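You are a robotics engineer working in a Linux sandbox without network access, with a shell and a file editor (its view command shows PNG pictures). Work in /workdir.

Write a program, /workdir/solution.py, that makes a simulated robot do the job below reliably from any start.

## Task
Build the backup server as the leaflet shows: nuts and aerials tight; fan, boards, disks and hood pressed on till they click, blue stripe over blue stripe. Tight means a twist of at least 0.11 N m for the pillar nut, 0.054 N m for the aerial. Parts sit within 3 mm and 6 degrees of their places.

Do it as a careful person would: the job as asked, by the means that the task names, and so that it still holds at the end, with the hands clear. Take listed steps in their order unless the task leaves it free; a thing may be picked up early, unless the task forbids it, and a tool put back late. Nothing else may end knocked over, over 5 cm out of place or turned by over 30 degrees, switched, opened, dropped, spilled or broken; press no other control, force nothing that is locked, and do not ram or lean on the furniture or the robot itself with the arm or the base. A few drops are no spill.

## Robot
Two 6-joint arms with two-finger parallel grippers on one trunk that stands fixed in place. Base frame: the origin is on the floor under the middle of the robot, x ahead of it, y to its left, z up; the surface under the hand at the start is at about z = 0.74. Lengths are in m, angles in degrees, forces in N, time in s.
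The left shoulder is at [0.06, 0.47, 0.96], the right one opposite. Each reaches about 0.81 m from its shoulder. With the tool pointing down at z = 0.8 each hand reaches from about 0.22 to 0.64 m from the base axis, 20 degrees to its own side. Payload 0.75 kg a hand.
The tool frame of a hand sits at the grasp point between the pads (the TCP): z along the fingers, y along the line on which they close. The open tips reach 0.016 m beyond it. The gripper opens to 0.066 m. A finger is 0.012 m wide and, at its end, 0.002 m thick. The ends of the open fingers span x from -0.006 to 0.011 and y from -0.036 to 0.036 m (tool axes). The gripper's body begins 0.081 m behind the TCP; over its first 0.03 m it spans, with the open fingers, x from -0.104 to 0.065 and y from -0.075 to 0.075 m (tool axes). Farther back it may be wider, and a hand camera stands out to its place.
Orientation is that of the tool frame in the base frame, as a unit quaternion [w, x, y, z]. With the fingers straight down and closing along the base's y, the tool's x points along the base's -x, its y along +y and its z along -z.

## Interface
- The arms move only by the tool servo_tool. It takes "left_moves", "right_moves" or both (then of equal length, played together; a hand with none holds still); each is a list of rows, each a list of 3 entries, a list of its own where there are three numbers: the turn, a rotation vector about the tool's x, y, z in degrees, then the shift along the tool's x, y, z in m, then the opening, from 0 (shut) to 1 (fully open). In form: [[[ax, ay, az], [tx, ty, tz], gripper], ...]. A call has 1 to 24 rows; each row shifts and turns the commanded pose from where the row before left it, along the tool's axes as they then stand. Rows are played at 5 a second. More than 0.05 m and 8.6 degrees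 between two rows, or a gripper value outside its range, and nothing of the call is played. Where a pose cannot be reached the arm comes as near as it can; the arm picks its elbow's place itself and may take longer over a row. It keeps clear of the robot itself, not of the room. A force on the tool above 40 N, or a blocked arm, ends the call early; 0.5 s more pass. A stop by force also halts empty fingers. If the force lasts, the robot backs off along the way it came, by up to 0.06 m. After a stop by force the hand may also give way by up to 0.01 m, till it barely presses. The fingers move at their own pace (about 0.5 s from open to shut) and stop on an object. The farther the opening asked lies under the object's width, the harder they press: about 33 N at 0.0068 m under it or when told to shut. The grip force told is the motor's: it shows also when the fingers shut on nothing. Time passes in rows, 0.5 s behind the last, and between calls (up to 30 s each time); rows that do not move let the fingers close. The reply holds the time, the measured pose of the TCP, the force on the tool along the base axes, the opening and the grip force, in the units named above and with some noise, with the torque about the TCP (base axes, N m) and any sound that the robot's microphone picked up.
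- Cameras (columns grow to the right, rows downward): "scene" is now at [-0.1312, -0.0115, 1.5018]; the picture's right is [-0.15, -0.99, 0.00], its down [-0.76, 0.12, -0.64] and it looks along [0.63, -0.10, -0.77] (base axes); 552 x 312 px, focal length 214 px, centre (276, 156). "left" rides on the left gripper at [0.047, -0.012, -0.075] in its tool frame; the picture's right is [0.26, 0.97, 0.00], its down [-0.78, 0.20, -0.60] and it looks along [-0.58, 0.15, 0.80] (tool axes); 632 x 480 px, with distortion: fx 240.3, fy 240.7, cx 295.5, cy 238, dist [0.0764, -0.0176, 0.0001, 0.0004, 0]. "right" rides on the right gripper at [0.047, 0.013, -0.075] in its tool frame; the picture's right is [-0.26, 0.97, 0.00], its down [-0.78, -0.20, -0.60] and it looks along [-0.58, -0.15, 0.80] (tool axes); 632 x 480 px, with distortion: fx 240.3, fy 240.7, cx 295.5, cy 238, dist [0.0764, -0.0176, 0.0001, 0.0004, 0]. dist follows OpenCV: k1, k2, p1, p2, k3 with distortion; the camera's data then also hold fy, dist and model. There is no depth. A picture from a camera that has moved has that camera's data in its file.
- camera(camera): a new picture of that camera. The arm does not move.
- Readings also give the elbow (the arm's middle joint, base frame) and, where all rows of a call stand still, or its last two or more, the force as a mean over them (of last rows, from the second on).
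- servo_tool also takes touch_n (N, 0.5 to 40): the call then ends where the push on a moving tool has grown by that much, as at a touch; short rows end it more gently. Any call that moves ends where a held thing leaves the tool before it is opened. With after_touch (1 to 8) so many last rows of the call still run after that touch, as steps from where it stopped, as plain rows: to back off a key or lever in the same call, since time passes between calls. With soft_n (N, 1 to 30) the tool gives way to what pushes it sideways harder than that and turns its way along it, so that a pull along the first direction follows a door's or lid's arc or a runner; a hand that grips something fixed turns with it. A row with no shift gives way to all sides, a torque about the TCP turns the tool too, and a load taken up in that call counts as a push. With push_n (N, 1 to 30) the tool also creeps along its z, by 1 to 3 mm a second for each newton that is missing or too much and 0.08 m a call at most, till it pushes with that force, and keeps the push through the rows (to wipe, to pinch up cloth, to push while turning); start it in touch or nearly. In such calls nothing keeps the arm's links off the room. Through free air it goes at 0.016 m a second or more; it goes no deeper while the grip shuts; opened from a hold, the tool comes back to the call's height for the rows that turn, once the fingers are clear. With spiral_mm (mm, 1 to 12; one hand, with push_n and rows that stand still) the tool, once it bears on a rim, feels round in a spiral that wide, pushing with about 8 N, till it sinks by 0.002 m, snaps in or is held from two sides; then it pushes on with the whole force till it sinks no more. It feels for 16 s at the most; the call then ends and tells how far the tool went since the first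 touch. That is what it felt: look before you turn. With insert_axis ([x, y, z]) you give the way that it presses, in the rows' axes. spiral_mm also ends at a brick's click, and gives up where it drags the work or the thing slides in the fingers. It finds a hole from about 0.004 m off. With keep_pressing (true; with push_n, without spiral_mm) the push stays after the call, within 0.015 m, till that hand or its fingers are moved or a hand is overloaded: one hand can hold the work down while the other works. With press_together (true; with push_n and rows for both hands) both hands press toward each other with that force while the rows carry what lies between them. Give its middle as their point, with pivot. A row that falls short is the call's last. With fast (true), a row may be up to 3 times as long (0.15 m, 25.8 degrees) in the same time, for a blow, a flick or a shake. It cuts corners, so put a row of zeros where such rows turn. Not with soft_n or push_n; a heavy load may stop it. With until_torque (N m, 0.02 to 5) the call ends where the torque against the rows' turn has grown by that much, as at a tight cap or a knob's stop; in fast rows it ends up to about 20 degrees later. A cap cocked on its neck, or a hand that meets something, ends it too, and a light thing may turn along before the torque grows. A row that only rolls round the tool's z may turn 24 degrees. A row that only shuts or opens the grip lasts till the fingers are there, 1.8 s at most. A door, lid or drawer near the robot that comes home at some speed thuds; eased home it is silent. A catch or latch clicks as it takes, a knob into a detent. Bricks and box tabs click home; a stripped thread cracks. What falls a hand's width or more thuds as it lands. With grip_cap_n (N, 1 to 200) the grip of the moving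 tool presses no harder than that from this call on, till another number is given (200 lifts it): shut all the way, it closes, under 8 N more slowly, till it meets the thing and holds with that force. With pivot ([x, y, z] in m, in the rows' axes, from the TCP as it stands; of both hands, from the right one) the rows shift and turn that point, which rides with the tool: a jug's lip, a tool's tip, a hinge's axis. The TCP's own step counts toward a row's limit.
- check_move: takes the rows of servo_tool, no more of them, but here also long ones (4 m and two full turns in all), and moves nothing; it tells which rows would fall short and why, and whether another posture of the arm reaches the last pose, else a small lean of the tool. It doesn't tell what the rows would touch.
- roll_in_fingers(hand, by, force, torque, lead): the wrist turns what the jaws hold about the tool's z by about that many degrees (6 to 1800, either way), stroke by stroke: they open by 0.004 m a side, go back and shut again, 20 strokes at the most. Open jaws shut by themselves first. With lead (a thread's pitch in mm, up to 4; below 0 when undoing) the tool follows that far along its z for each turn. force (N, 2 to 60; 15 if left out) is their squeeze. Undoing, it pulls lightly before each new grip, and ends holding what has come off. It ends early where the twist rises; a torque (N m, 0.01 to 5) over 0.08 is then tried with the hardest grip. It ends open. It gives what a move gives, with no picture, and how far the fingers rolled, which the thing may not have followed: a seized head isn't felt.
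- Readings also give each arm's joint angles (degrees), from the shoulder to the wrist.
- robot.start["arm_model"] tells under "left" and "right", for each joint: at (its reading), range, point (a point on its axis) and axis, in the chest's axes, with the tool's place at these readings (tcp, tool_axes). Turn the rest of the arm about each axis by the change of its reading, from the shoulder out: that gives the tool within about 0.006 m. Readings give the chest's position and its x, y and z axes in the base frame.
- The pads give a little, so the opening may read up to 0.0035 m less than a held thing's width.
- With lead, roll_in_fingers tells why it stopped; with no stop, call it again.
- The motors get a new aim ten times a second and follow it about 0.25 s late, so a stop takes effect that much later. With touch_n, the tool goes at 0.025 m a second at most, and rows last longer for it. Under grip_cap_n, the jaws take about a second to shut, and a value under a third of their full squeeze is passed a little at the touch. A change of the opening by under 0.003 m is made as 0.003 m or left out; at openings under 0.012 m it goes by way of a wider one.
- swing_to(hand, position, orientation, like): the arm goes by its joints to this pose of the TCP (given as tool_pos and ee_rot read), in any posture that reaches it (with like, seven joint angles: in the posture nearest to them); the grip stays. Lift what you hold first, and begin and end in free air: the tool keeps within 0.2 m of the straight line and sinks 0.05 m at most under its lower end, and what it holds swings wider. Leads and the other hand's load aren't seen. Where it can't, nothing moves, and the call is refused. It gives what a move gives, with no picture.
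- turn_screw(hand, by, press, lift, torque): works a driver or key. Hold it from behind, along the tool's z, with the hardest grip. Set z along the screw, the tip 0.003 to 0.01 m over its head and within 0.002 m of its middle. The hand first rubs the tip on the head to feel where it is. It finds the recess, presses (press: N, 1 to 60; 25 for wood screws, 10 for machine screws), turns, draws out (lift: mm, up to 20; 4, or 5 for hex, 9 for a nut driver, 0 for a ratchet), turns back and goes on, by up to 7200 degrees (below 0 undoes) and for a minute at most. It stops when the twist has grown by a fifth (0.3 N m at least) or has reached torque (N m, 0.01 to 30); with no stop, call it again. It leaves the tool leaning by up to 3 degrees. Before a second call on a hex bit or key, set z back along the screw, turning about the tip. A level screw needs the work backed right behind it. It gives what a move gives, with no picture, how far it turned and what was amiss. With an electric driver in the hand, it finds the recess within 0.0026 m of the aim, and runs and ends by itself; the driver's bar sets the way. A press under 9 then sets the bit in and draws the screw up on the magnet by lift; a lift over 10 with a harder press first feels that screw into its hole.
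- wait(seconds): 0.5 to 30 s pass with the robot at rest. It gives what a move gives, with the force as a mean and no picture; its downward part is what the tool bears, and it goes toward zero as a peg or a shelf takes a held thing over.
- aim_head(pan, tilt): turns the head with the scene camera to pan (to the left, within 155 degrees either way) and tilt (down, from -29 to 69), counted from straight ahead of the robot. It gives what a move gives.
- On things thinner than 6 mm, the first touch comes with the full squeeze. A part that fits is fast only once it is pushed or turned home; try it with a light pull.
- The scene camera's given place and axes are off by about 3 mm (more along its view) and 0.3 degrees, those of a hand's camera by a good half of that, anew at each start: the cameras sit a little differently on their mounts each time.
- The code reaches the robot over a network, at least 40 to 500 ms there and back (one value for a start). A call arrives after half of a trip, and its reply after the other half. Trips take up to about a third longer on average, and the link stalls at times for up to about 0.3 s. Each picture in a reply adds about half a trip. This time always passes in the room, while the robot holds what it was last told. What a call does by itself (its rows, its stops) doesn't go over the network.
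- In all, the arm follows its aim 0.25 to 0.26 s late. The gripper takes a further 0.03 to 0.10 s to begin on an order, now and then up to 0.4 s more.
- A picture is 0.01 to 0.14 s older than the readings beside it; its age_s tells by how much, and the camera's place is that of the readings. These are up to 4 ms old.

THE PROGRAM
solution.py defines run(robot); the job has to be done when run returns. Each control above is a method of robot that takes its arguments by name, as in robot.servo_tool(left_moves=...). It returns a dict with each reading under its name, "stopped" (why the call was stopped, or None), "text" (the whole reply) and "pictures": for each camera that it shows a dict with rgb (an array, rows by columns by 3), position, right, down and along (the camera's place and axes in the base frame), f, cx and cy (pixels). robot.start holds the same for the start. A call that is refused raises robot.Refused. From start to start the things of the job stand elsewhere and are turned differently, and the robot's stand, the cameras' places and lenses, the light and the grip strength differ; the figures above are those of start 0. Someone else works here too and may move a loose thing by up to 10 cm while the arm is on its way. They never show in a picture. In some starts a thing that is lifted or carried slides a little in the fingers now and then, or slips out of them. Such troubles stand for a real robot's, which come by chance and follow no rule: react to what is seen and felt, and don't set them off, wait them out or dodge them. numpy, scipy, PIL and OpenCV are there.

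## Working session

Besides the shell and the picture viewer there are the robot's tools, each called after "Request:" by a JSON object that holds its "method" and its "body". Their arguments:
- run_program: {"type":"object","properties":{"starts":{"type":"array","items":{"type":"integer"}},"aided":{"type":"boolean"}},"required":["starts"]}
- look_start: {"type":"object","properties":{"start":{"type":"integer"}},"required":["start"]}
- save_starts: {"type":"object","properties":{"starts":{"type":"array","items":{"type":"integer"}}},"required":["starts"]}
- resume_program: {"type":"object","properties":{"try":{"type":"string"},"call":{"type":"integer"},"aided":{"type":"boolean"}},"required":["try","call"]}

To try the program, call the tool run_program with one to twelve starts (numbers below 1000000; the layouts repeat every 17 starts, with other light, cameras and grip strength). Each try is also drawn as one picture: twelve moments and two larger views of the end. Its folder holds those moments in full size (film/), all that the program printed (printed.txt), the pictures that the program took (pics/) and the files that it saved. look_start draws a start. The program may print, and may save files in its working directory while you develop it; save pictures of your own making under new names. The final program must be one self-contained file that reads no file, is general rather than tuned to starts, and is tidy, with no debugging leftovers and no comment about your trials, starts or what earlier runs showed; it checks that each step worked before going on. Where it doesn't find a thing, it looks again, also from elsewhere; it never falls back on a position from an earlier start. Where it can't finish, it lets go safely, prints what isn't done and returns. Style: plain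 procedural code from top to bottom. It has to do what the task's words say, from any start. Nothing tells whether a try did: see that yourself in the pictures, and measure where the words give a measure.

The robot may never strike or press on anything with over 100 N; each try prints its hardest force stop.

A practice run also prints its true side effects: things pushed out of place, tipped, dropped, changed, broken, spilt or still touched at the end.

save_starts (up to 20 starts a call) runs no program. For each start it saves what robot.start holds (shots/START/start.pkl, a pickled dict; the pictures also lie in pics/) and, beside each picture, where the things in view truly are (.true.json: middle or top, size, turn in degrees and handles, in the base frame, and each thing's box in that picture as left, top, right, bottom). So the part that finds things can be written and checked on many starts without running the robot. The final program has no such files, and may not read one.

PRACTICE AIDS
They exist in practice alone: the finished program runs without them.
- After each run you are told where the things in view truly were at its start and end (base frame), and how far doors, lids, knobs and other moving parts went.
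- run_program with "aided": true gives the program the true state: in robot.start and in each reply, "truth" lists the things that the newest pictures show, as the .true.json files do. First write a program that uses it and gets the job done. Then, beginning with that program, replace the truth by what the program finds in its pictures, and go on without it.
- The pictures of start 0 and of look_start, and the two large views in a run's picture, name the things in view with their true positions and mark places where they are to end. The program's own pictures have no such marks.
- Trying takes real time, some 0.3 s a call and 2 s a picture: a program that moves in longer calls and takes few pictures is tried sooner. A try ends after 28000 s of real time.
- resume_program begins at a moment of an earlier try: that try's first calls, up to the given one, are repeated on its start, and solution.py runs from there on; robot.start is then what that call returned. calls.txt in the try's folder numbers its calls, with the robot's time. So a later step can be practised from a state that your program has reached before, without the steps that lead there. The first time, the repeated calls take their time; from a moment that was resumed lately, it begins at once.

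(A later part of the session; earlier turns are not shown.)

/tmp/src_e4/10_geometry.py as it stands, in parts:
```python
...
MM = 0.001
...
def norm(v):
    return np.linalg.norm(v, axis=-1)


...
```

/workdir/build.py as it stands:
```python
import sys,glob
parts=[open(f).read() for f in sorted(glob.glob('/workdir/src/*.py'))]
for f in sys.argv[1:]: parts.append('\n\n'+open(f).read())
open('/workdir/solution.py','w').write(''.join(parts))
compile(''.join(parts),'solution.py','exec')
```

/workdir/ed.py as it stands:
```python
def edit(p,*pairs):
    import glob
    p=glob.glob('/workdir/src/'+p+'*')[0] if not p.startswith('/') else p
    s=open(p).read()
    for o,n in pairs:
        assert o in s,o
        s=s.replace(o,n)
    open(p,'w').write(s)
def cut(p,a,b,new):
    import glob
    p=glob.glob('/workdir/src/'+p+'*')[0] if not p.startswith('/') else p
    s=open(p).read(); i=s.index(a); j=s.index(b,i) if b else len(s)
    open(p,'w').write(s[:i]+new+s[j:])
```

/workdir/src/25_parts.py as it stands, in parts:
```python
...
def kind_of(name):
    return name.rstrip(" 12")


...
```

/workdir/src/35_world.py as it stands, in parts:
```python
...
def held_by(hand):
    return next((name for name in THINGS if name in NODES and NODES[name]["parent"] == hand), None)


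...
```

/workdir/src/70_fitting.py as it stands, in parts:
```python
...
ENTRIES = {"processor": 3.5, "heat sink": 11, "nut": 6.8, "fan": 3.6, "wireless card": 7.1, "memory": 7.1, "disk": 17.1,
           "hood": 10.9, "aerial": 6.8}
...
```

```bash
cd /workdir && PYTHONPATH=. python3 - <<'E'
from ed import edit
edit('70',
 ('''CLICKING = (''','''# How far a rod sinks over its stud before the thread takes it (mm).
STEPS = {"nut": 2.8, "aerial": 3.9}
CLICKING = ('''),
 ('''    entry, spots = ENTRIES[kind_of(held_by(hand))] * MM, []
''','''    entry, step, spots = ENTRIES[kind_of(held_by(hand))] * MM, STEPS[kind_of(held_by(hand))] * MM, []
'''),
 ('''if 2 * MM < top - spot[2] < 4.8 * MM]''','''if abs(top - spot[2] - step) < 0.75 * MM and norm(spot[:2]) < 4.5 * MM]'''))
E
cat src/30_vision.py; python3 build.py exp/dev.py exp/fitlog.py
```

```text
# ---------------------------------------------------------------- pictures

# Shadows change brightness but not colour, so a change of colour counts for more.
COLOUR_FIRST = (1.8 * np.eye(3) - 1.1 / 3).astype(np.float32)


def make_view(picture):
    image = cv2.GaussianBlur(picture["rgb"].astype(np.float32), (0, 0), 0.6)
    axes = Rotation.from_matrix(np.array([picture["right"], picture["down"], picture["along"]]).T).as_matrix()
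    return dict(rgb=picture["rgb"], image=image, told=frame(axes, picture["position"]),
                focal=np.array([picture["f"], picture.get("fy", picture["f"])]),
                centre=np.array([picture["cx"], picture["cy"]]), dist=np.array(picture.get("dist", [0.0] * 5), float),
                gain=np.percentile(image[::4, ::4].reshape(-1, 3), 88, axis=0) / LOOKS["table"][0])


def project(view, points):
    """Pixels of points that are given in the camera's frame."""
    k1, k2, p1, p2, k3 = view["dist"]
    depth = np.maximum(points[..., 2], 1e-3)
    x, y = points[..., 0] / depth, points[..., 1] / depth
    r2 = np.minimum(x * x + y * y, 3.5)
    scale = 1 + r2 * (k1 + r2 * (k2 + r2 * k3))
    return np.stack([x * scale + 2 * p1 * x * y + p2 * (r2 + 2 * x * x),
                     y * scale + 2 * p2 * x * y + p1 * (r2 + 2 * y * y)], -1) * view["focal"] + view["centre"]


def in_picture(view, pixels, margin=3):
    rows, columns = view["image"].shape[:2]
    return ((pixels >= margin) & (pixels < np.array([columns, rows]) - 1 - margin)).all(-1)


def sample(image, pixels):
    pixels = np.clip(pixels, -1e4, 1e4).astype(np.float32)
    return cv2.remap(image, pixels[..., 0], pixels[..., 1], cv2.INTER_LINEAR, borderMode=cv2.BORDER_REPLICATE)


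def cast(rays, bodies, up):
    """What rays from the camera meet first: depth, colour and how far that may stray.

    bodies: (shape, pose in the camera's frame). up: the vertical in the camera's frame.
    """
    depth = np.full(len(rays), np.inf)
    colour = np.tile(np.array(LOOKS["table"][0], float), (len(rays), 1))
    stray = np.full(len(rays), float(LOOKS["table"][2]))
    for shape, pose in bodies:
        eye = inverse(pose)[:3, 3]
        ways = rays @ pose[:3, :3]
        ways[np.abs(ways) < 1e-9] = 1e-9
        a, b = (shape["low"] - eye) / ways, (shape["high"] - eye) / ways
        near = np.flatnonzero(np.maximum(np.minimum(a, b).max(1), 0) < np.maximum(a, b).min(1))
        if not len(near):
            continue
        normals = shape["planes"][:, :3].astype(np.float32)
        facing = ways[near].astype(np.float32) @ normals.T
        facing[np.abs(facing) < 1e-9] = 1e-9
        reach = -(normals @ eye + shape["planes"][:, 3]).astype(np.float32) / facing
        entries = np.where(facing < 0, reach, -np.inf)
        enter = np.maximum.reduceat(entries, shape["first"], axis=1)
        leave = np.minimum.reduceat(np.where(facing > 0, reach, np.inf), shape["first"], axis=1)
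        enter[(enter > leave) | (enter < 0)] = np.inf
        solid, hit = enter.argmin(1), enter.min(1)
        first = hit < depth[near]
        face = (entries[first] == hit[first, None]).argmax(1)
        level = np.clip(normals[face] @ (up @ pose[:3, :3]), 0, 1)[:, None]
        looks = shape["looks"][solid[first]]
        depth[near[first]] = hit[first]
        colour[near[first]] = looks[:, :3] * level + looks[:, 3:6] * (1 - level)
        stray[near[first]] = looks[:, 6]
    return depth, colour, stray


def visible_edges(view, shape, pose, bodies, up, spacing=4.0, most=500):
    """Edge points of a shape that the picture should show, with the change of colour across each."""
    points, steps, owner = [shape["points"]], [shape["steps"]], [shape["owner"]]
    for i, solid in enumerate(shape["solids"]):
        if solid["seen"] and solid["taper"] is not None:
            outline = rod_outline(solid, inverse(pose)[:3, 3])
            points, steps, owner = points + [outline[0]], steps + [outline[1]], owner + [np.full(len(outline[0]), i)]
    points, steps, owner = np.vstack(points), np.vstack(steps), np.concatenate(owner)
    seen = apply(pose, points)
    pixels = project(view, seen)
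    length = norm(project(view, apply(pose, points + steps)) - pixels)
    length *= in_picture(view, pixels) & (seen[:, 2] > 0.015)
    density = shape["seen"][owner]
    share = np.minimum(length / max(spacing, length @ density / (5 * most)), 1) * density
    keep = np.flatnonzero(np.diff(np.floor(np.cumsum(share)), prepend=0) > 0)
    rays = seen[keep] / seen[keep, 2:]
    clear = cast(rays, bodies, up)[0] > seen[keep, 2] - 0.4 * MM
    keep, rays = keep[clear], rays[clear]
    way = steps[keep] @ pose[:3, :3].T
    way = unit(way - rays * way[:, 2:])
    aside = np.c_[-way[:, 1], way[:, 0], np.zeros(len(way))] / view["focal"][0]
    depth, colour, stray = (v.reshape(4, len(keep), *v.shape[1:]) for v in
                            cast(np.vstack([rays + aside * d for d in (-0.6, 0.6, -2, 2)]), bodies, up))
    sharp, wide, stray = colour[1] - colour[0], colour[3] - colour[2], np.hypot(stray[0], stray[1])
    change = (sharp + wide) / 2
    good = (norm(sharp) > 22) & (norm(change) > 22) & ((sharp * wide).sum(1) > 0.3 * norm(sharp) ** 2)
    good &= depth[:2].min(0) > seen[keep, 2] * 0.96
    good &= depth[2:].min(0) > seen[keep, 2] * 0.85
    keep = keep[good]
    return dict(points=points[keep], steps=steps[keep], owner=owner[keep], change=change[good] * view["gain"],
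                signed=norm(change[good]) > 1.9 * stray[good])


def edge_pixels(view, edges, pose):
    pixels = project(view, apply(pose, edges["points"]))
    way = unit(project(view, apply(pose, edges["points"] + 0.2 * edges["steps"])) - pixels)
    return pixels, np.c_[-way[:, 1], way[:, 0]]


def edge_answer(edges, slope):
    """How well colour slopes (edge, trial, rgb) agree with the change expected at each edge; 1 is in full."""
    change, slope = edges["change"] @ COLOUR_FIRST, slope @ COLOUR_FIRST
    size = norm(change)[:, None]
    along = np.einsum("etc,ec->et", slope, change) / size
    along = np.where(edges["signed"][:, None], along, np.abs(along))
    return np.maximum(along, 0) ** 2 / (norm(slope) + 1e-6) / (0.075 * size + 4)


def find_edges(view, edges, pose, reach):
    """Adds to `edges` the best few places across each at which the picture shows such a change."""
    pixels, normals = edge_pixels(view, edges, pose)
    offsets = np.arange(-reach - 1, reach + 1.01, 0.5)
    line = pixels[:, None] + offsets[:, None] * normals[:, None]
    way = np.c_[normals[:, 1], -normals[:, 0]][:, None]
    profile = sum(sample(view["image"], line + way * d) for d in (-1.0, 0.0, 1.0)) / 3
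    answer = edge_answer(edges, profile[:, 2:] - profile[:, :-2])
    left, middle, right = answer[:, :-2], answer[:, 1:-1], answer[:, 2:]
    peaks = np.where((middle > left) & (middle >= right) & (middle > 0.25), middle, 0)
    places = offsets[2:-2] + 0.25 * (left - right) / np.minimum(left + right - 2 * middle, -1e-6)
    best = np.argsort(-peaks, axis=1)[:, :4]
    strength = np.take_along_axis(peaks, best, 1)
    edges.update(pixels=pixels, normals=normals, places=np.take_along_axis(places, best, 1),
                 strength=np.tanh(strength) * np.sqrt(strength / (strength[:, :1] + 1e-9)))


def edge_misfit(view, edges, pose, width):
    """Each edge's distance to its likeliest match, its weight, and how a twist of the shape changes that distance."""
    seen = apply(pose, edges["points"])
    pixels = project(view, seen)
    gaps = edges["places"] - ((pixels - edges["pixels"]) * edges["normals"]).sum(1)[:, None]
    weights = edges["strength"] / (1 + (gaps / width) ** 2) ** 2
    best = weights.argmax(1)[:, None]
    slope = np.stack([((project(view, seen + axis * 1e-5) - pixels) * edges["normals"]).sum(1) / 1e-5
                      for axis in pose[:3, :3].T], 1)
    return (np.take_along_axis(gaps, best, 1)[:, 0], np.take_along_axis(weights, best, 1)[:, 0],
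            np.c_[slope, np.cross(edges["points"], slope)])


def slopes(view):
    """Colour slopes along the columns and the rows, smoothed for a coarse search."""
    if "slopes" not in view:
        smooth = cv2.GaussianBlur(view["image"], (0, 0), 0.9)
        view["slopes"] = [cv2.Sobel(smooth, cv2.CV_32F, dx, 1 - dx, scale=0.18) for dx in (1, 0)]
    return view["slopes"]


def score_poses(view, edges, poses, most=130):
    """For each pose of the shape, the share of its edges that the picture bears out."""
    edges = {key: value[::max(1, len(value) // most)] for key, value in edges.items()}
    scores = []
    for batch in np.array_split(np.asarray(poses, np.float32), len(poses) // 1500 + 1):
        seen = np.einsum("tij,ej->eti", batch[:, :3, :3], edges["points"], optimize=True) + batch[:, :3, 3]
        pixels = project(view, seen)
        way = np.einsum("tij,ej->eti", batch[:, :3, :3], edges["steps"], optimize=True)
        way = unit(way[..., :2] - seen[..., :2] * way[..., 2:] / seen[..., 2:])
        across, down = (sample(slope, pixels) for slope in slopes(view))
        answer = edge_answer(edges, down * way[..., :1] - across * way[..., 1:])
        scores.append((np.tanh(answer) * in_picture(view, pixels)).mean(0))
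    return np.concatenate(scores)


def moved_poses(pose, twists):
    steps = np.tile(np.eye(4), (len(twists), 1, 1))
    steps[:, :3, :3] = Rotation.from_rotvec(twists[:, 3:]).as_matrix()
    steps[:, :3, 3] = twists[:, :3]
    return pose @ steps


def likely_twists(view, edges, pose, doubt, count=4):
    """Tries a grid over the three ways in which the doubt moves the edges most, and gives the best few twists."""
    values, vectors = np.linalg.eigh(doubt)
    root = vectors * np.sqrt(np.maximum(values, 0))
    pixels, normals = edge_pixels(view, edges, pose)
    effect = np.stack([((project(view, apply(pose @ from_twist(way * 0.01), edges["points"])) - pixels) * normals).sum(1)
                       for way in root.T], 1) * 100
    sizes, ways = np.linalg.svd(effect / np.sqrt(len(effect)), full_matrices=False)[1:]
    pitch = max(1.3, (np.prod(np.maximum(6 * sizes[:3], 1.3)) / 9000) ** (1 / 3))
    axes = [np.arange(-int(3 * size / pitch), int(3 * size / pitch) + 1) * pitch for size in sizes[:3]]
    grid = np.stack(np.meshgrid(*axes), -1).reshape(-1, 3)
    grid = grid[norm(grid / sizes[:3]) <= 3.01]
    twists = (grid / sizes[:3]) @ ways[:3] @ root.T
    scores = score_poses(view, edges, moved_poses(pose, twists)) - 0.004 * norm(grid / sizes[:3]) ** 2
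    best = []
    while len(best) < count and scores.max() > (0.8 * top if best else -1):
        i = scores.argmax()
        top = top if best else scores[i]
        best.append(twists[i])
        scores[norm(grid - grid[i]) < 2.2 * pitch] = -1
    return best


def settle_twist(view, edges, pose, twist, trust, reach):
    """Pulls the shape's edges onto the picture's. Gives the twist, what the picture says about it, and the share found."""
    find_edges(view, edges, pose @ from_twist(twist), reach)
    worth = min(1.0, 150 / len(edges["points"])) / 0.7 ** 2
    for width in [w for w in (4, 3, 2, 1.5, 1.2, 1, 1) if w < reach]:
        gaps, weights, slope = edge_misfit(view, edges, pose @ from_twist(twist), width)
        told = slope.T @ (slope * weights[:, None]) * worth
        twist = twist + np.linalg.solve(told + trust, slope.T @ (weights * gaps) * worth - trust @ twist)
    return twist, told, weights.mean()


def fit_shape(view, shape, pose, doubt, bodies, up):
    """Finds a shape near `pose` (camera frame), with `doubt` the covariance of the twist that takes it to the truth."""
    edges = visible_edges(view, shape, pose, bodies + [(shape, pose)], up, spacing=3.0)
    if len(edges["points"]) < 12:
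        return None
    trust = np.linalg.inv(doubt)
    trials = [settle_twist(view, dict(edges), pose, twist, trust, 5) for twist in likely_twists(view, edges, pose, doubt)]
    twist = max(trials, key=lambda t: t[2] - 0.003 * t[0] @ trust @ t[0])[0]
    found = pose @ from_twist(twist)
    edges = visible_edges(view, shape, found, bodies + [(shape, found)], up, spacing=3.0)
    if len(edges["points"]) < 12:
        return None
    twist, told, share = settle_twist(view, edges, pose, twist, trust, 3)
    return dict(twist=twist, told=told, trust=trust, share=share, edges=edges, pose=pose @ from_twist(twist),
                surprise=np.sqrt(twist @ trust @ twist))
```

Request:
{"method": "run_program", "body": {"starts": [132,133,134,135,136,137,138,139,140,141,142,143], "aided": true}}

```text
start 132: the program ran to its end; ended at 1821 s after 1018 calls; force stops 0; side effects: none; picture: runs/060_start132/film.png
truly, at the start (base frame, m): server case middle [0.523, 0.093, 0.757], turned -89.0 degrees; processor middle [0.329, 0.008, 0.764], turned -90.0 degrees; heat sink middle [0.339, 0.149, 0.753], turned 20.0 degrees; pillar nut middle [0.417, 0.046, 0.747], turned -6.0 degrees; pillar nut middle [0.64, 0.035, 0.747], turned -137.0 degrees; cooling fan middle [0.533, 0.368, 0.746], turned -159.0 degrees; memory module middle [0.46, 0.296, 0.769], turned -90.0 degrees; memory module middle [0.459, 0.252, 0.769], turned -90.0 degrees; wireless card middle [0.397, 0.275, 0.77], turned -90.0 degrees; hard disk middle [0.577, 0.296, 0.789], turned -90.0 degrees; hard disk middle [0.576, 0.252, 0.789], turned -90.0 degrees; server hood middle [0.517, -0.133, 0.792], turned 6.0 degrees; aerial middle [0.329, -0.129, 0.796], turned -90.0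 degrees; aerial middle [0.329, -0.174, 0.796], turned -90.0 degrees; peg holder middle [0.329, -0.079, 0.751], turned -90.0 degrees; slotted holder middle [0.509, 0.274, 0.754], turned -90.0 degrees
truly, at the end (base frame, m): server case middle [0.444, 0.076, 0.757], turned 29.0 degrees; server hood middle [0.444, 0.076, 0.802], turned 28.0 degrees; aerial middle [0.354, 0.086, 0.882], turned -107.0 degrees; aerial middle [0.485, 0.158, 0.882], turned -61.0 degrees; webcam middle [0.425, 0.475, 0.749], turned -6.0 degrees; brown pizza box left front ear middle [0.378, 0.631, 0.741], turned to -0.0 degrees (shut 90.0, open 0.0); brown pizza box inner wall middle [0.485, 0.574, 0.741], turned to -0.0 degrees (shut 90.0, open 0.0); brown pizza box wall top middle [0.485, 0.602, 0.741], turned to -0.0 degrees (shut 90.0, open 0.0); brown pizza box front wall middle [0.485, 0.631, 0.741], turned to -0.0 degrees (shut 90.0, open 0.0); usb hub middle [0.555, 0.48, 0.748], turned 5.0 degrees; brown pizza box left side middle [0.378, 0.738, 0.741], turned to -0.0 degrees (shut 90.0, open 0.0); slotted holder middle [0.509, 0.274, 0.754], turned -90.0 degrees
truly, parts that move: brown pizza box left front ear turns from 90 (shut) to 0 (open) degrees: -0 at the start, -0 to -0 on the way, -0 at the end; brown pizza box inner wall turns from 90 (shut) to 0 (open) degrees: -0 at the start, -0 to -0 on the way, -0 at the end; brown pizza box wall top turns from 90 (shut) to 0 (open) degrees: -0 at the start, -0 to -0 on the way, -0 at the end; brown pizza box front wall turns from 90 (shut) to 0 (open) degrees: -0 at the start, -0 to -0 on the way, -0 at the end; brown pizza box left side turns from 90 (shut) to 0 (open) degrees: -0 at the start, -0 to -0 on the way, -0 at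 the end
[64] Setback with the processor: the nut 1 is not where it was
[722] Setback with the hood: the hood is not where it was
[1018] The server is built.

start 133: the program ran to its end; ended at 1414 s after 844 calls; force stops 0; side effects: none; picture: runs/060_start133/film.png
truly, at the start (base frame, m): server case middle [0.512, 0.005, 0.757], turned -101.0 degrees; processor middle [0.339, -0.114, 0.764], turned -96.0 degrees; heat sink middle [0.393, 0.302, 0.753], turned 91.0 degrees; pillar nut middle [0.385, 0.069, 0.747], turned 178.0 degrees; pillar nut middle [0.291, 0.157, 0.747], turned 172.0 degrees; cooling fan middle [0.368, 0.031, 0.746], turned -115.0 degrees; memory module middle [0.454, 0.213, 0.769], turned -91.0 degrees; memory module middle [0.453, 0.169, 0.769], turned -91.0 degrees; wireless card middle [0.391, 0.192, 0.77], turned -91.0 degrees; hard disk middle [0.571, 0.21, 0.789], turned -91.0 degrees; hard disk middle [0.57, 0.166, 0.789], turned -91.0 degrees; server hood middle [0.495, -0.243, 0.792], turned -5.0 degrees; aerial middle [0.326, -0.25, 0.796], turned -96.0 degrees; aerial middle [0.322, -0.295, 0.796], turned -96.0 degrees; peg holder middle [0.331, -0.2, 0.751], turned -96.0 degrees; slotted holder middle [0.503, 0.19, 0.754], turned -91.0 degrees
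truly, at the end (base frame, m): server case middle [0.356, 0.043, 0.757], turned -102.0 degrees; server hood middle [0.356, 0.043, 0.802], turned -102.0 degrees; aerial middle [0.422, 0.106, 0.882], turned -147.0 degrees; aerial middle [0.391, -0.041, 0.882], turned 33.0 degrees; brown pizza box left front ear middle [0.378, 0.531, 0.741], turned to -0.0 degrees (shut 90.0, open 0.0); webcam middle [0.428, 0.374, 0.749], turned -6.0 degrees; brown pizza box left side middle [0.378, 0.638, 0.741], turned to -0.0 degrees (shut 90.0, open 0.0); brown pizza box inner wall middle [0.485, 0.474, 0.741], turned to -0.0 degrees (shut 90.0, open 0.0); brown pizza box wall top middle [0.485, 0.502, 0.741], turned to -0.0 degrees (shut 90.0, open 0.0); brown pizza box front wall middle [0.485, 0.531, 0.741], turned to -0.0 degrees (shut 90.0, open 0.0); peg holder middle [0.331, -0.2, 0.751], turned -95.0 degrees; brown pizza box middle [0.485, 0.638, 0.741], turned 0.0 degrees; usb hub middle [0.555, 0.38, 0.748], turned 5.0 degrees; brown pizza box left back ear middle [0.378, 0.745, 0.741], turned to 0.0 degrees (shut 90.0, open 0.0); brown pizza box right front ear middle [0.592, 0.531, 0.741], turned to -0.0 degrees (shut 90.0, open 0.0)
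truly, parts that move: brown pizza box left front ear turns from 90 (shut) to 0 (open) degrees: -0 at the start, -0 to -0 on the way, -0 at the end; brown pizza box inner wall turns from 90 (shut) to 0 (open) degrees: -0 at the start, -0 to -0 on the way, -0 at the end; brown pizza box left side turns from 90 (shut) to 0 (open) degrees: -0 at the start, -0 to -0 on the way, -0 at the end; brown pizza box wall top turns from 90 (shut) to 0 (open) degrees: -0 at the start, -0 to -0 on the way, -0 at the end; brown pizza box front wall turns from 90 (shut) to 0 (open) degrees: -0 at the start, -0 to -0 on the way, -0 at the end; brown pizza box left back ear turns from 90 (shut) to 0 (open) degrees: 0 at the start, 0 to 0 on the way, 0 at the end; brown pizza box right front ear turns from 90 (shut) to 0 (open) degrees: -0 at the start, -0 to -0 on the way, -0 at the end
[844] The server is built.

start 134: the program ran to its end; ended at 2402 s after 1280 calls; force stops 0; side effects: none; picture: runs/060_start134/film.png
truly, at the start (base frame, m): server case middle [0.539, 0.049, 0.757], turned -113.0 degrees; processor middle [0.378, -0.056, 0.764], turned -90.0 degrees; heat sink middle [0.348, 0.126, 0.753], turned -82.0 degrees; pillar nut middle [0.307, -0.177, 0.747], turned -124.0 degrees; pillar nut middle [0.339, 0.022, 0.747], turned -111.0 degrees; cooling fan middle [0.315, 0.305, 0.746], turned 151.0 degrees; memory module middle [0.455, 0.274, 0.769], turned -75.0 degrees; memory module middle [0.467, 0.232, 0.769], turned -75.0 degrees; wireless card middle [0.4, 0.237, 0.77], turned -75.0 degrees; hard disk middle [0.569, 0.304, 0.789], turned -75.0 degrees; hard disk middle [0.58, 0.261, 0.789], turned -75.0 degrees; server hood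 middle [0.55, -0.173, 0.792], turned -2.0 degrees; aerial middle [0.379, -0.193, 0.796], turned -90.0 degrees; aerial middle [0.38, -0.238, 0.796], turned -90.0 degrees; peg holder middle [0.379, -0.143, 0.751], turned -90.0 degrees; slotted holder middle [0.509, 0.265, 0.754], turned -75.0 degrees
truly, at the end (base frame, m): server case middle [0.351, 0.051, 0.757], turned -2.0 degrees; server hood middle [0.351, 0.051, 0.802], turned -2.0 degrees; aerial middle [0.278, 0.105, 0.882], turned 103.0 degrees; aerial middle [0.428, 0.101, 0.882], turned -180.0 degrees; webcam middle [0.425, 0.425, 0.749], turned -6.0 degrees; brown pizza box left front ear middle [0.378, 0.581, 0.741], turned to -0.0 degrees (shut 90.0, open 0.0); brown pizza box inner wall middle [0.485, 0.524, 0.741], turned to -0.0 degrees (shut 90.0, open 0.0); brown pizza box wall top middle [0.485, 0.552, 0.741], turned to -0.0 degrees (shut 90.0, open 0.0); brown pizza box front wall middle [0.485, 0.581, 0.741], turned to -0.0 degrees (shut 90.0, open 0.0); brown pizza box left side middle [0.378, 0.688, 0.741], turned to -0.0 degrees (shut 90.0, open 0.0); peg holder middle [0.364, -0.216, 0.751], turned -90.0 degrees; usb hub middle [0.555, 0.43, 0.748], turned 5.0 degrees; brown pizza box middle [0.485, 0.688, 0.741], turned 0.0 degrees; slotted holder middle [0.509, 0.266, 0.754], turned -75.0 degrees; brown pizza box right front ear middle [0.592, 0.581, 0.741], turned to -0.0 degrees (shut 90.0, open 0.0)
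truly, parts that move: brown pizza box left front ear turns from 90 (shut) to 0 (open) degrees: -0 at the start, -0 to -0 on the way, -0 at the end; brown pizza box inner wall turns from 90 (shut) to 0 (open) degrees: -0 at the start, -0 to -0 on the way, -0 at the end; brown pizza box wall top turns from 90 (shut) to 0 (open) degrees: -0 at the start, -0 to -0 on the way, -0 at the end; brown pizza box front wall turns from 90 (shut) to 0 (open) degrees: -0 at the start, -0 to -0 on the way, -0 at the end; brown pizza box left side turns from 90 (shut) to 0 (open) degrees: -0 at the start, -0 to -0 on the way, -0 at the end; brown pizza box right front ear turns from 90 (shut) to 0 (open) degrees: -0 at the start, -0 to -0 on the way, -0 at the end
[73] Setback with the processor: the nut 2 is not where it was
[640] Setback with the wireless card: the case is not where it was
[837] Setback with the hood: the hood is not where it was
[912] Setback with the aerial 1: the aerial 1 is not where it was
[970] Setback with the aerial 1: nowhere to be seen: aerial 1
[1024] Setback with the aerial 1: nowhere to be seen: aerial 1
[1280] The server is built.

start 135: the program ran to its end; ended at 1918 s after 1041 calls; force stops 0; side effects: none; picture: runs/060_start135/film.png
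truly, at the start (base frame, m): server case middle [0.478, 0.073, 0.757], turned -81.0 degrees; processor middle [0.304, 0.021, 0.764], turned -90.0 degrees; heat sink middle [0.317, 0.16, 0.753], turned -90.0 degrees; cooling fan middle [0.301, 0.368, 0.746], turned -30.0 degrees; memory module middle [0.389, 0.283, 0.769], turned -89.0 degrees; memory module middle [0.389, 0.239, 0.769], turned -89.0 degrees; wireless card middle [0.326, 0.26, 0.77], turned -89.0 degrees; hard disk middle [0.506, 0.284, 0.789], turned -89.0 degrees; hard disk middle [0.506, 0.24, 0.789], turned -89.0 degrees; server hood middle [0.462, -0.14, 0.792], turned 1.0 degrees; aerial middle [0.304, -0.116, 0.796], turned -90.0 degrees; aerial middle [0.305, -0.161, 0.796], turned -90.0 degrees; slotted holder middle [0.438, 0.261, 0.754], turned -89.0 degrees; peg holder middle [0.304, -0.066, 0.751], turned -90.0 degrees; webcam middle [0.375, 0.475, 0.749], turned -6.0 degrees; usb hub middle [0.505, 0.48, 0.748], turned 5.0 degrees
truly, at the end (base frame, m): server case middle [0.42, 0.091, 0.757], turned 7.0 degrees; server hood middle [0.42, 0.091, 0.802], turned 7.0 degrees; aerial middle [0.339, 0.133, 0.882], turned 67.0 degrees; aerial middle [0.488, 0.152, 0.882], turned 19.0 degrees; webcam middle [0.375, 0.475, 0.749], turned -6.0 degrees; brown pizza box left front ear middle [0.328, 0.631, 0.741], turned to -0.0 degrees (shut 90.0, open 0.0); brown pizza box inner wall middle [0.435, 0.574, 0.741], turned to -0.0 degrees (shut 90.0, open 0.0); brown pizza box wall top middle [0.435, 0.602, 0.741], turned to -0.0 degrees (shut 90.0, open 0.0); usb hub middle [0.505, 0.48, 0.748], turned 5.0 degrees; brown pizza box front wall middle [0.435, 0.631, 0.741], turned to -0.0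 degrees (shut 90.0, open 0.0); slotted holder middle [0.438, 0.261, 0.754], turned -89.0 degrees; brown pizza box left side middle [0.328, 0.738, 0.741], turned to -0.0 degrees (shut 90.0, open 0.0); brown pizza box right front ear middle [0.542, 0.631, 0.741], turned to -0.0 degrees (shut 90.0, open 0.0); brown pizza box middle [0.435, 0.738, 0.741], turned 0.0 degrees
truly, parts that move: brown pizza box inner wall turns from 90 (shut) to 0 (open) degrees: -0 at the start, -0 to -0 on the way, -0 at the end; brown pizza box left front ear turns from 90 (shut) to 0 (open) degrees: -0 at the start, -0 to -0 on the way, -0 at the end; brown pizza box wall top turns from 90 (shut) to 0 (open) degrees: -0 at the start, -0 to -0 on the way, -0 at the end; brown pizza box front wall turns from 90 (shut) to 0 (open) degrees: -0 at the start, -0 to -0 on the way, -0 at the end; brown pizza box left side turns from 90 (shut) to 0 (open) degrees: -0 at the start, -0 to -0 on the way, -0 at the end; brown pizza box right front ear turns from 90 (shut) to 0 (open) degrees: -0 at the start, -0 to -0 on the way, -0 at the end
[1041] The server is built.

start 136: the program ran to its end; ended at 1589 s after 979 calls; force stops 0; side effects: none; picture: runs/060_start136/film.png
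truly, at the start (base frame, m): server case middle [0.513, -0.009, 0.757], turned -96.0 degrees; processor middle [0.313, -0.097, 0.764], turned -91.0 degrees; heat sink middle [0.309, 0.056, 0.753], turned -94.0 degrees; pillar nut middle [0.382, -0.076, 0.747], turned 24.0 degrees; pillar nut middle [0.234, -0.302, 0.747], turned -164.0 degrees; cooling fan middle [0.331, -0.012, 0.746], turned -92.0 degrees; memory module middle [0.359, 0.196, 0.769], turned -85.0 degrees; memory module middle [0.363, 0.153, 0.769], turned -85.0 degrees; wireless card middle [0.298, 0.17, 0.77], turned -85.0 degrees; hard disk middle [0.476, 0.206, 0.789], turned -85.0 degrees; hard disk middle [0.479, 0.162, 0.789], turned -85.0 degrees; server hood middle [0.461, -0.218, 0.792], turned -2.0 degrees; aerial middle [0.312, -0.234, 0.796], turned -91.0 degrees; aerial middle [0.311, -0.279, 0.796], turned -91.0 degrees; slotted holder middle [0.41, 0.178, 0.754], turned -85.0 degrees; peg holder middle [0.312, -0.184, 0.751], turned -91.0 degrees
truly, at the end (base frame, m): server hood middle [0.308, 0.006, 0.802], turned 9.0 degrees; aerial middle [0.226, 0.045, 0.882], turned 58.0 degrees; aerial middle [0.374, 0.069, 0.882], turned 174.0 degrees; brown pizza box left front ear middle [0.328, 0.531, 0.741], turned to -0.0 degrees (shut 90.0, open 0.0); webcam middle [0.375, 0.375, 0.749], turned -6.0 degrees; brown pizza box inner wall middle [0.435, 0.474, 0.741], turned to -0.0 degrees (shut 90.0, open 0.0); brown pizza box wall top middle [0.435, 0.502, 0.741], turned to -0.0 degrees (shut 90.0, open 0.0); brown pizza box front wall middle [0.435, 0.531, 0.741], turned to -0.0 degrees (shut 90.0, open 0.0); brown pizza box left side middle [0.328, 0.638, 0.741], turned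 to -0.0 degrees (shut 90.0, open 0.0); brown pizza box middle [0.435, 0.638, 0.741], turned 0.0 degrees; usb hub middle [0.505, 0.38, 0.748], turned 5.0 degrees; brown pizza box right front ear middle [0.542, 0.531, 0.741], turned to -0.0 degrees (shut 90.0, open 0.0); brown pizza box left back ear middle [0.328, 0.745, 0.741], turned to 0.0 degrees (shut 90.0, open 0.0); peg holder middle [0.312, -0.191, 0.751], turned -91.0 degrees; brown pizza box right side middle [0.542, 0.638, 0.741], turned to -0.0 degrees (shut 90.0, open 0.0); slotted holder middle [0.41, 0.179, 0.754], turned -85.0 degrees
truly, parts that move: brown pizza box inner wall turns from 90 (shut) to 0 (open) degrees: -0 at the start, -0 to -0 on the way, -0 at the end; brown pizza box left front ear turns from 90 (shut) to 0 (open) degrees: -0 at the start, -0 to -0 on the way, -0 at the end; brown pizza box wall top turns from 90 (shut) to 0 (open) degrees: -0 at the start, -0 to -0 on the way, -0 at the end; brown pizza box front wall turns from 90 (shut) to 0 (open) degrees: -0 at the start, -0 to -0 on the way, -0 at the end; brown pizza box left side turns from 90 (shut) to 0 (open) degrees: -0 at the start, -0 to -0 on the way, -0 at the end; brown pizza box right front ear turns from 90 (shut) to 0 (open) degrees: -0 at the start, -0 to -0 on the way, -0 at the end; brown pizza box left back ear turns from 90 (shut) to 0 (open) degrees: 0 at the start, 0 to 0 on the way, 0 at the end; brown pizza box right side turns from 90 (shut) to 0 (open) degrees: -0 at the start, -0 to -0 on the way, -0 at the end
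[979] The server is built.

start 137: the program ran to its end; ended at 1958 s after 987 calls; force stops 0; side effects: none; picture: runs/060_start137/film.png
truly, at the start (base frame, m): server case middle [0.557, -0.017, 0.757], turned -83.0 degrees; processor middle [0.338, -0.078, 0.764], turned -98.0 degrees; heat sink middle [0.387, 0.008, 0.753], turned -95.0 degrees; pillar nut middle [0.323, -0.147, 0.761], turned 60.0 degrees; pillar nut middle [0.353, -0.249, 0.747], turned -175.0 degrees; cooling fan middle [0.372, 0.125, 0.746], turned -19.0 degrees; memory module middle [0.462, 0.257, 0.769], turned -95.0 degrees; memory module middle [0.458, 0.213, 0.769], turned -95.0 degrees; wireless card middle [0.397, 0.24, 0.77], turned -95.0 degrees; hard disk middle [0.578, 0.247, 0.789], turned -95.0 degrees; hard disk middle [0.575, 0.203, 0.789], turned -95.0 degrees; server hood middle [0.524, -0.247, 0.792], turned 2.0 degrees; aerial middle [0.319, -0.214, 0.796], turned -98.0 degrees; aerial middle [0.312, -0.258, 0.796], turned -98.0 degrees; peg holder middle [0.326, -0.164, 0.751], turned -98.0 degrees; slotted holder middle [0.509, 0.231, 0.754], turned -95.0 degrees
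truly, at the end (base frame, m): server case middle [0.328, 0.043, 0.757], turned 89.0 degrees; server hood middle [0.328, 0.043, 0.802], turned 89.0 degrees; aerial middle [0.274, -0.031, 0.882], turned 45.0 degrees; aerial middle [0.278, 0.119, 0.882], turned 75.0 degrees; brown pizza box left front ear middle [0.378, 0.531, 0.741], turned to -0.0 degrees (shut 90.0, open 0.0); webcam middle [0.425, 0.375, 0.749], turned -6.0 degrees; brown pizza box left side middle [0.378, 0.638, 0.741], turned to -0.0 degrees (shut 90.0, open 0.0); brown pizza box inner wall middle [0.485, 0.474, 0.741], turned to -0.0 degrees (shut 90.0, open 0.0); brown pizza box wall top middle [0.485, 0.502, 0.741], turned to -0.0 degrees (shut 90.0, open 0.0); brown pizza box front wall middle [0.485, 0.531, 0.741], turned to -0.0 degrees (shut 90.0, open 0.0); brown pizza box middle [0.485, 0.638, 0.741], turned 0.0 degrees; usb hub middle [0.555, 0.38, 0.748], turned 5.0 degrees; brown pizza box left back ear middle [0.378, 0.745, 0.741], turned to 0.0 degrees (shut 90.0, open 0.0); peg holder middle [0.324, -0.175, 0.751], turned -98.0 degrees; brown pizza box right front ear middle [0.592, 0.531, 0.741], turned to -0.0 degrees (shut 90.0, open 0.0); slotted holder middle [0.509, 0.231, 0.754], turned -95.0 degrees
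truly, parts that move: brown pizza box left front ear turns from 90 (shut) to 0 (open) degrees: -0 at the start, -0 to -0 on the way, -0 at the end; brown pizza box left side turns from 90 (shut) to 0 (open) degrees: -0 at the start, -0 to -0 on the way, -0 at the end; brown pizza box inner wall turns from 90 (shut) to 0 (open) degrees: -0 at the start, -0 to -0 on the way, -0 at the end; brown pizza box wall top turns from 90 (shut) to 0 (open) degrees: -0 at the start, -0 to -0 on the way, -0 at the end; brown pizza box front wall turns from 90 (shut) to 0 (open) degrees: -0 at the start, -0 to -0 on the way, -0 at the end; brown pizza box left back ear turns from 90 (shut) to 0 (open) degrees: 0 at the start, 0 to 0 on the way, 0 at the end; brown pizza box right front ear turns from 90 (shut) to 0 (open) degrees: -0 at the start, -0 to -0 on the way, -0 at the end
[735] Setback with the hood: the hood does not go home
[987] The server is built.

start 138: the program ran to its end; ended at 722 s after 364 calls; force stops 0; side effects: server case is still touched; picture: runs/060_start138/film.png
truly, at the start (base frame, m): server case middle [0.599, 0.05, 0.757], turned 0.0 degrees; processor middle [0.357, -0.026, 0.764], turned -88.0 degrees; heat sink middle [0.442, 0.122, 0.753], turned -6.0 degrees; pillar nut middle [0.567, 0.16, 0.747], turned 75.0 degrees; pillar nut middle [0.338, 0.152, 0.747], turned -118.0 degrees; cooling fan middle [0.365, 0.057, 0.746], turned 8.0 degrees; memory module middle [0.487, 0.291, 0.769], turned -84.0 degrees; memory module middle [0.492, 0.247, 0.769], turned -84.0 degrees; wireless card middle [0.427, 0.263, 0.77], turned -84.0 degrees; hard disk middle [0.604, 0.302, 0.789], turned -84.0 degrees; hard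 disk middle [0.608, 0.258, 0.789], turned -84.0 degrees; server hood middle [0.569, -0.158, 0.792], turned -23.0 degrees; aerial middle [0.361, -0.163, 0.796], turned -88.0 degrees; aerial middle [0.363, -0.208, 0.796], turned -88.0 degrees; webcam middle [0.475, 0.425, 0.749], turned -6.0 degrees; peg holder middle [0.36, -0.113, 0.751], turned -88.0 degrees
truly, at the end (base frame, m): server case middle [0.43, 0.118, 0.757], turned 86.0 degrees; processor middle [0.428, 0.084, 0.76], turned 86.0 degrees; heat sink middle [0.427, 0.085, 0.775], turned 85.0 degrees; pillar nut middle [0.471, 0.081, 0.783], turned 76.0 degrees; pillar nut middle [0.338, 0.152, 0.747], turned -118.0 degrees; cooling fan middle [0.355, 0.27, 0.746], turned 0.0 degrees; hard disk middle [0.604, 0.303, 0.789], turned -85.0 degrees; hard disk middle [0.608, 0.259, 0.789], turned -85.0 degrees; server hood middle [0.569, -0.158, 0.792], turned -23.0 degrees; aerial middle [0.361, -0.163, 0.796], turned -88.0 degrees; aerial middle [0.363, -0.208, 0.796], turned -88.0 degrees; slotted holder middle [0.539, 0.275, 0.754], turned -85.0 degrees; peg holder middle [0.36, -0.113, 0.751], turned -88.0 degrees; webcam middle [0.475, 0.425, 0.749], turned -6.0 degrees; brown pizza box inner wall middle [0.535, 0.524, 0.741], turned to -0.0 degrees (shut 90.0, open 0.0); brown pizza box left front ear middle [0.428, 0.581, 0.741], turned to -0.0 degrees (shut 90.0, open 0.0)
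truly, parts that move: brown pizza box left front ear turns from 90 (shut) to 0 (open) degrees: -0 at the start, -0 to -0 on the way, -0 at the end; brown pizza box inner wall turns from 90 (shut) to 0 (open) degrees: -0 at the start, -0 to -0 on the way, -0 at the end
[308] Setback with the nut 2: the fingers do not get round the nut 2
[316] Setback with the nut 2: the fingers do not get round the nut 2
[324] Setback with the nut 2: the fingers do not get round the nut 2
[332] Setback with the nut 2: the fingers do not get round the nut 2
[340] Setback with the nut 2: the fingers do not get round the nut 2
[348] Setback with the nut 2: the fingers do not get round the nut 2
[356] Setback with the nut 2: the fingers do not get round the nut 2
[364] Setback with the nut 2: the fingers do not get round the nut 2
ABORT too many setbacks

start 139: the program ran to its end; ended at 1646 s after 892 calls; force stops 0; side effects: none; picture: runs/060_start139/film.png
truly, at the start (base frame, m): server case middle [0.547, 0.045, 0.757], turned -92.0 degrees; processor middle [0.318, -0.053, 0.764], turned -82.0 degrees; heat sink middle [0.342, 0.106, 0.753], turned -90.0 degrees; pillar nut middle [0.394, 0.161, 0.747], turned -158.0 degrees; pillar nut middle [0.382, -0.191, 0.747], turned 4.0 degrees; cooling fan middle [0.413, -0.054, 0.746], turned -97.0 degrees; memory module middle [0.431, 0.277, 0.769], turned -95.0 degrees; memory module middle [0.427, 0.233, 0.769], turned -95.0 degrees; wireless card middle [0.366, 0.261, 0.77], turned -95.0 degrees; hard disk middle [0.547, 0.266, 0.789], turned -95.0 degrees; hard disk middle [0.543, 0.223, 0.789], turned -95.0 degrees; server hood middle [0.544, -0.185, 0.792], turned -5.0 degrees; aerial middle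 [0.338, -0.189, 0.796], turned -82.0 degrees; aerial middle [0.344, -0.234, 0.796], turned -82.0 degrees; peg holder middle [0.331, -0.14, 0.751], turned -82.0 degrees; slotted holder middle [0.478, 0.251, 0.754], turned -95.0 degrees
truly, at the end (base frame, m): server case middle [0.408, 0.086, 0.757], turned 4.0 degrees; server hood middle [0.408, 0.086, 0.802], turned 4.0 degrees; aerial middle [0.33, 0.133, 0.882], turned 97.0 degrees; aerial middle [0.479, 0.143, 0.882], turned -62.0 degrees; webcam middle [0.425, 0.425, 0.749], turned -6.0 degrees; brown pizza box left front ear middle [0.378, 0.581, 0.741], turned to -0.0 degrees (shut 90.0, open 0.0); brown pizza box inner wall middle [0.485, 0.524, 0.741], turned to -0.0 degrees (shut 90.0, open 0.0); brown pizza box wall top middle [0.485, 0.552, 0.741], turned to -0.0 degrees (shut 90.0, open 0.0); brown pizza box front wall middle [0.485, 0.581, 0.741], turned to -0.0 degrees (shut 90.0, open 0.0); brown pizza box left side middle [0.378, 0.688, 0.741], turned to -0.0 degrees (shut 90.0, open 0.0); usb hub middle [0.555, 0.43, 0.748], turned 5.0 degrees; slotted holder middle [0.478, 0.251, 0.754], turned -95.0 degrees; brown pizza box middle [0.485, 0.688, 0.741], turned 0.0 degrees; peg holder middle [0.328, -0.14, 0.751], turned -81.0 degrees; brown pizza box right front ear middle [0.592, 0.581, 0.741], turned to -0.0 degrees (shut 90.0, open 0.0)
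truly, parts that move: brown pizza box left front ear turns from 90 (shut) to 0 (open) degrees: -0 at the start, -0 to -0 on the way, -0 at the end; brown pizza box inner wall turns from 90 (shut) to 0 (open) degrees: -0 at the start, -0 to -0 on the way, -0 at the end; brown pizza box wall top turns from 90 (shut) to 0 (open) degrees: -0 at the start, -0 to -0 on the way, -0 at the end; brown pizza box front wall turns from 90 (shut) to 0 (open) degrees: -0 at the start, -0 to -0 on the way, -0 at the end; brown pizza box left side turns from 90 (shut) to 0 (open) degrees: -0 at the start, -0 to -0 on the way, -0 at the end; brown pizza box right front ear turns from 90 (shut) to 0 (open) degrees: -0 at the start, -0 to -0 on the way, -0 at the end
[60] Setback with the processor: the fan is not where it was
[892] The server is built.

start 140: the program ran to its end; ended at 1556 s after 877 calls; force stops 0; side effects: none; picture: runs/060_start140/film.png
truly, at the start (base frame, m): server case middle [0.478, 0.067, 0.757], turned 92.0 degrees; processor middle [0.351, 0.012, 0.764], turned -89.0 degrees; heat sink middle [0.339, 0.17, 0.753], turned -162.0 degrees; pillar nut middle [0.308, -0.23, 0.747], turned 170.0 degrees; pillar nut middle [0.294, -0.178, 0.747], turned -96.0 degrees; cooling fan middle [0.319, 0.28, 0.746], turned -115.0 degrees; memory module middle [0.456, 0.328, 0.769], turned -95.0 degrees; memory module middle [0.452, 0.284, 0.769], turned -95.0 degrees; wireless card middle [0.391, 0.312, 0.77], turned -95.0 degrees; hard disk middle [0.573, 0.317, 0.789], turned -95.0 degrees; hard disk middle [0.568, 0.273, 0.789], turned -95.0 degrees; server hood middle [0.536, -0.127, 0.792], turned 0.0 degrees; aerial middle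 [0.354, -0.125, 0.796], turned -89.0 degrees; aerial middle [0.355, -0.17, 0.796], turned -89.0 degrees; slotted holder middle [0.503, 0.301, 0.754], turned -95.0 degrees; peg holder middle [0.353, -0.075, 0.751], turned -89.0 degrees
truly, at the end (base frame, m): server case middle [0.39, 0.17, 0.757], turned 78.0 degrees; server hood middle [0.39, 0.17, 0.802], turned 78.0 degrees; aerial middle [0.323, 0.108, 0.882], turned 63.0 degrees; aerial middle [0.355, 0.254, 0.882], turned -57.0 degrees; webcam middle [0.425, 0.475, 0.749], turned -6.0 degrees; brown pizza box left front ear middle [0.378, 0.631, 0.741], turned to -0.0 degrees (shut 90.0, open 0.0); brown pizza box inner wall middle [0.485, 0.574, 0.741], turned to -0.0 degrees (shut 90.0, open 0.0); brown pizza box wall top middle [0.485, 0.602, 0.741], turned to -0.0 degrees (shut 90.0, open 0.0); brown pizza box front wall middle [0.485, 0.631, 0.741], turned to -0.0 degrees (shut 90.0, open 0.0); usb hub middle [0.555, 0.48, 0.748], turned 5.0 degrees; slotted holder middle [0.504, 0.305, 0.754], turned -97.0 degrees; brown pizza box left side middle [0.378, 0.738, 0.741], turned to -0.0 degrees (shut 90.0, open 0.0)
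truly, parts that move: brown pizza box left front ear turns from 90 (shut) to 0 (open) degrees: -0 at the start, -0 to -0 on the way, -0 at the end; brown pizza box inner wall turns from 90 (shut) to 0 (open) degrees: -0 at the start, -0 to -0 on the way, -0 at the end; brown pizza box wall top turns from 90 (shut) to 0 (open) degrees: -0 at the start, -0 to -0 on the way, -0 at the end; brown pizza box front wall turns from 90 (shut) to 0 (open) degrees: -0 at the start, -0 to -0 on the way, -0 at the end; brown pizza box left side turns from 90 (shut) to 0 (open) degrees: -0 at the start, -0 to -0 on the way, -0 at the end
[877] The server is built.

start 141: the program ran to its end; ended at 1025 s after 553 calls; force stops 0; side effects: none; picture: runs/060_start141/film.png
truly, at the start (base frame, m): server case middle [0.603, -0.029, 0.757], turned -95.0 degrees; processor middle [0.416, -0.109, 0.764], turned -96.0 degrees; heat sink middle [0.6, 0.295, 0.753], turned 91.0 degrees; pillar nut middle [0.335, -0.102, 0.747], turned 130.0 degrees; pillar nut middle [0.358, -0.289, 0.753], turned 172.0 degrees; cooling fan middle [0.406, 0.032, 0.746], turned -148.0 degrees; memory module middle [0.417, 0.21, 0.769], turned -90.0 degrees; memory module middle [0.417, 0.166, 0.769], turned -90.0 degrees; wireless card middle [0.354, 0.188, 0.77], turned -90.0 degrees; hard disk middle [0.534, 0.209, 0.789], turned -90.0 degrees; hard disk middle [0.534, 0.165, 0.789], turned -90.0 degrees; server hood middle [0.568, -0.236, 0.792], turned -7.0 degrees; aerial middle [0.402, -0.245, 0.796], turned -96.0 degrees; aerial middle [0.398, -0.29, 0.796], turned -96.0 degrees; slotted holder middle [0.467, 0.188, 0.754], turned -90.0 degrees; peg holder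 middle [0.407, -0.195, 0.751], turned -96.0 degrees
truly, at the end (base frame, m): server case middle [0.416, 0.05, 0.757], turned 7.0 degrees; heat sink middle [0.383, 0.047, 0.775], turned 7.0 degrees; pillar nut middle [0.335, -0.102, 0.747], turned 130.0 degrees; pillar nut middle [0.368, 0.002, 0.766], turned -80.0 degrees; cooling fan middle [0.472, 0.294, 0.746], turned -165.0 degrees; memory module middle [0.417, 0.21, 0.769], turned -90.0 degrees; memory module middle [0.417, 0.166, 0.769], turned -90.0 degrees; wireless card middle [0.354, 0.188, 0.77], turned -90.0 degrees; hard disk middle [0.534, 0.209, 0.789], turned -90.0 degrees; hard disk middle [0.534, 0.165, 0.789], turned -90.0 degrees; server hood middle [0.568, -0.236, 0.792], turned -7.0 degrees; aerial middle [0.402, -0.245, 0.796], turned -96.0 degrees; aerial middle [0.398, -0.29, 0.796], turned -96.0 degrees; peg holder middle [0.407, -0.195, 0.751], turned -96.0 degrees; slotted holder middle [0.467, 0.188, 0.754], turned -90.0 degrees; brown pizza box left front ear middle [0.428, 0.531, 0.741], turned to -0.0 degrees (shut 90.0, open 0.0)
truly, parts that move: brown pizza box left front ear turns from 90 (shut) to 0 (open) degrees: -0 at the start, -0 to -0 on the way, -0 at the end; brown pizza box left side turns from 90 (shut) to 0 (open) degrees: -0 at the start, -0 to -0 on the way, -0 at the end; brown pizza box inner wall turns from 90 (shut) to 0 (open) degrees: -0 at the start, -0 to -0 on the way, -0 at the end; brown pizza box wall top turns from 90 (shut) to 0 (open) degrees: -0 at the start, -0 to -0 on the way, -0 at the end
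[260] Setback with the nut 1: the nut 1 is not where it was
[319] Setback with the nut 1: nowhere to be seen: nut 1
[378] Setback with the nut 1: the nut 1 is not where it was
[413] Setback with the nut 1: the nut 1 is not where it was
[448] Setback with the nut 1: the nut 1 is not where it was
[483] Setback with the nut 1: the nut 1 is not where it was
[518] Setback with the nut 1: the nut 1 is not where it was
[553] Setback with the nut 1: the nut 1 is not where it was
ABORT too many setbacks

start 142: the program ran to its end; ended at 1732 s after 956 calls; force stops 0; side effects: none; picture: runs/060_start142/film.png
truly, at the start (base frame, m): server case middle [0.448, 0.027, 0.757], turned -95.0 degrees; processor middle [0.224, -0.019, 0.764], turned -93.0 degrees; heat sink middle [0.301, 0.097, 0.753], turned 161.0 degrees; pillar nut middle [0.301, 0.011, 0.747], turned 133.0 degrees; pillar nut middle [0.276, -0.096, 0.747], turned 67.0 degrees; cooling fan middle [0.321, -0.05, 0.746], turned 87.0 degrees; memory module middle [0.324, 0.255, 0.769], turned -95.0 degrees; memory module middle [0.32, 0.211, 0.769], turned -95.0 degrees; wireless card middle [0.26, 0.239, 0.77], turned -95.0 degrees; hard disk middle [0.441, 0.244, 0.789], turned -95.0 degrees; hard disk middle [0.437, 0.201, 0.789], turned -95.0 degrees; server hood middle [0.438, -0.191, 0.792], turned 7.0 degrees; aerial middle [0.216, -0.156, 0.796], turned -93.0 degrees; aerial middle [0.214, -0.201, 0.796], turned -93.0 degrees; peg holder middle [0.219, -0.106, 0.751], turned -93.0 degrees; slotted holder middle [0.372, 0.229, 0.754], turned -95.0 degrees
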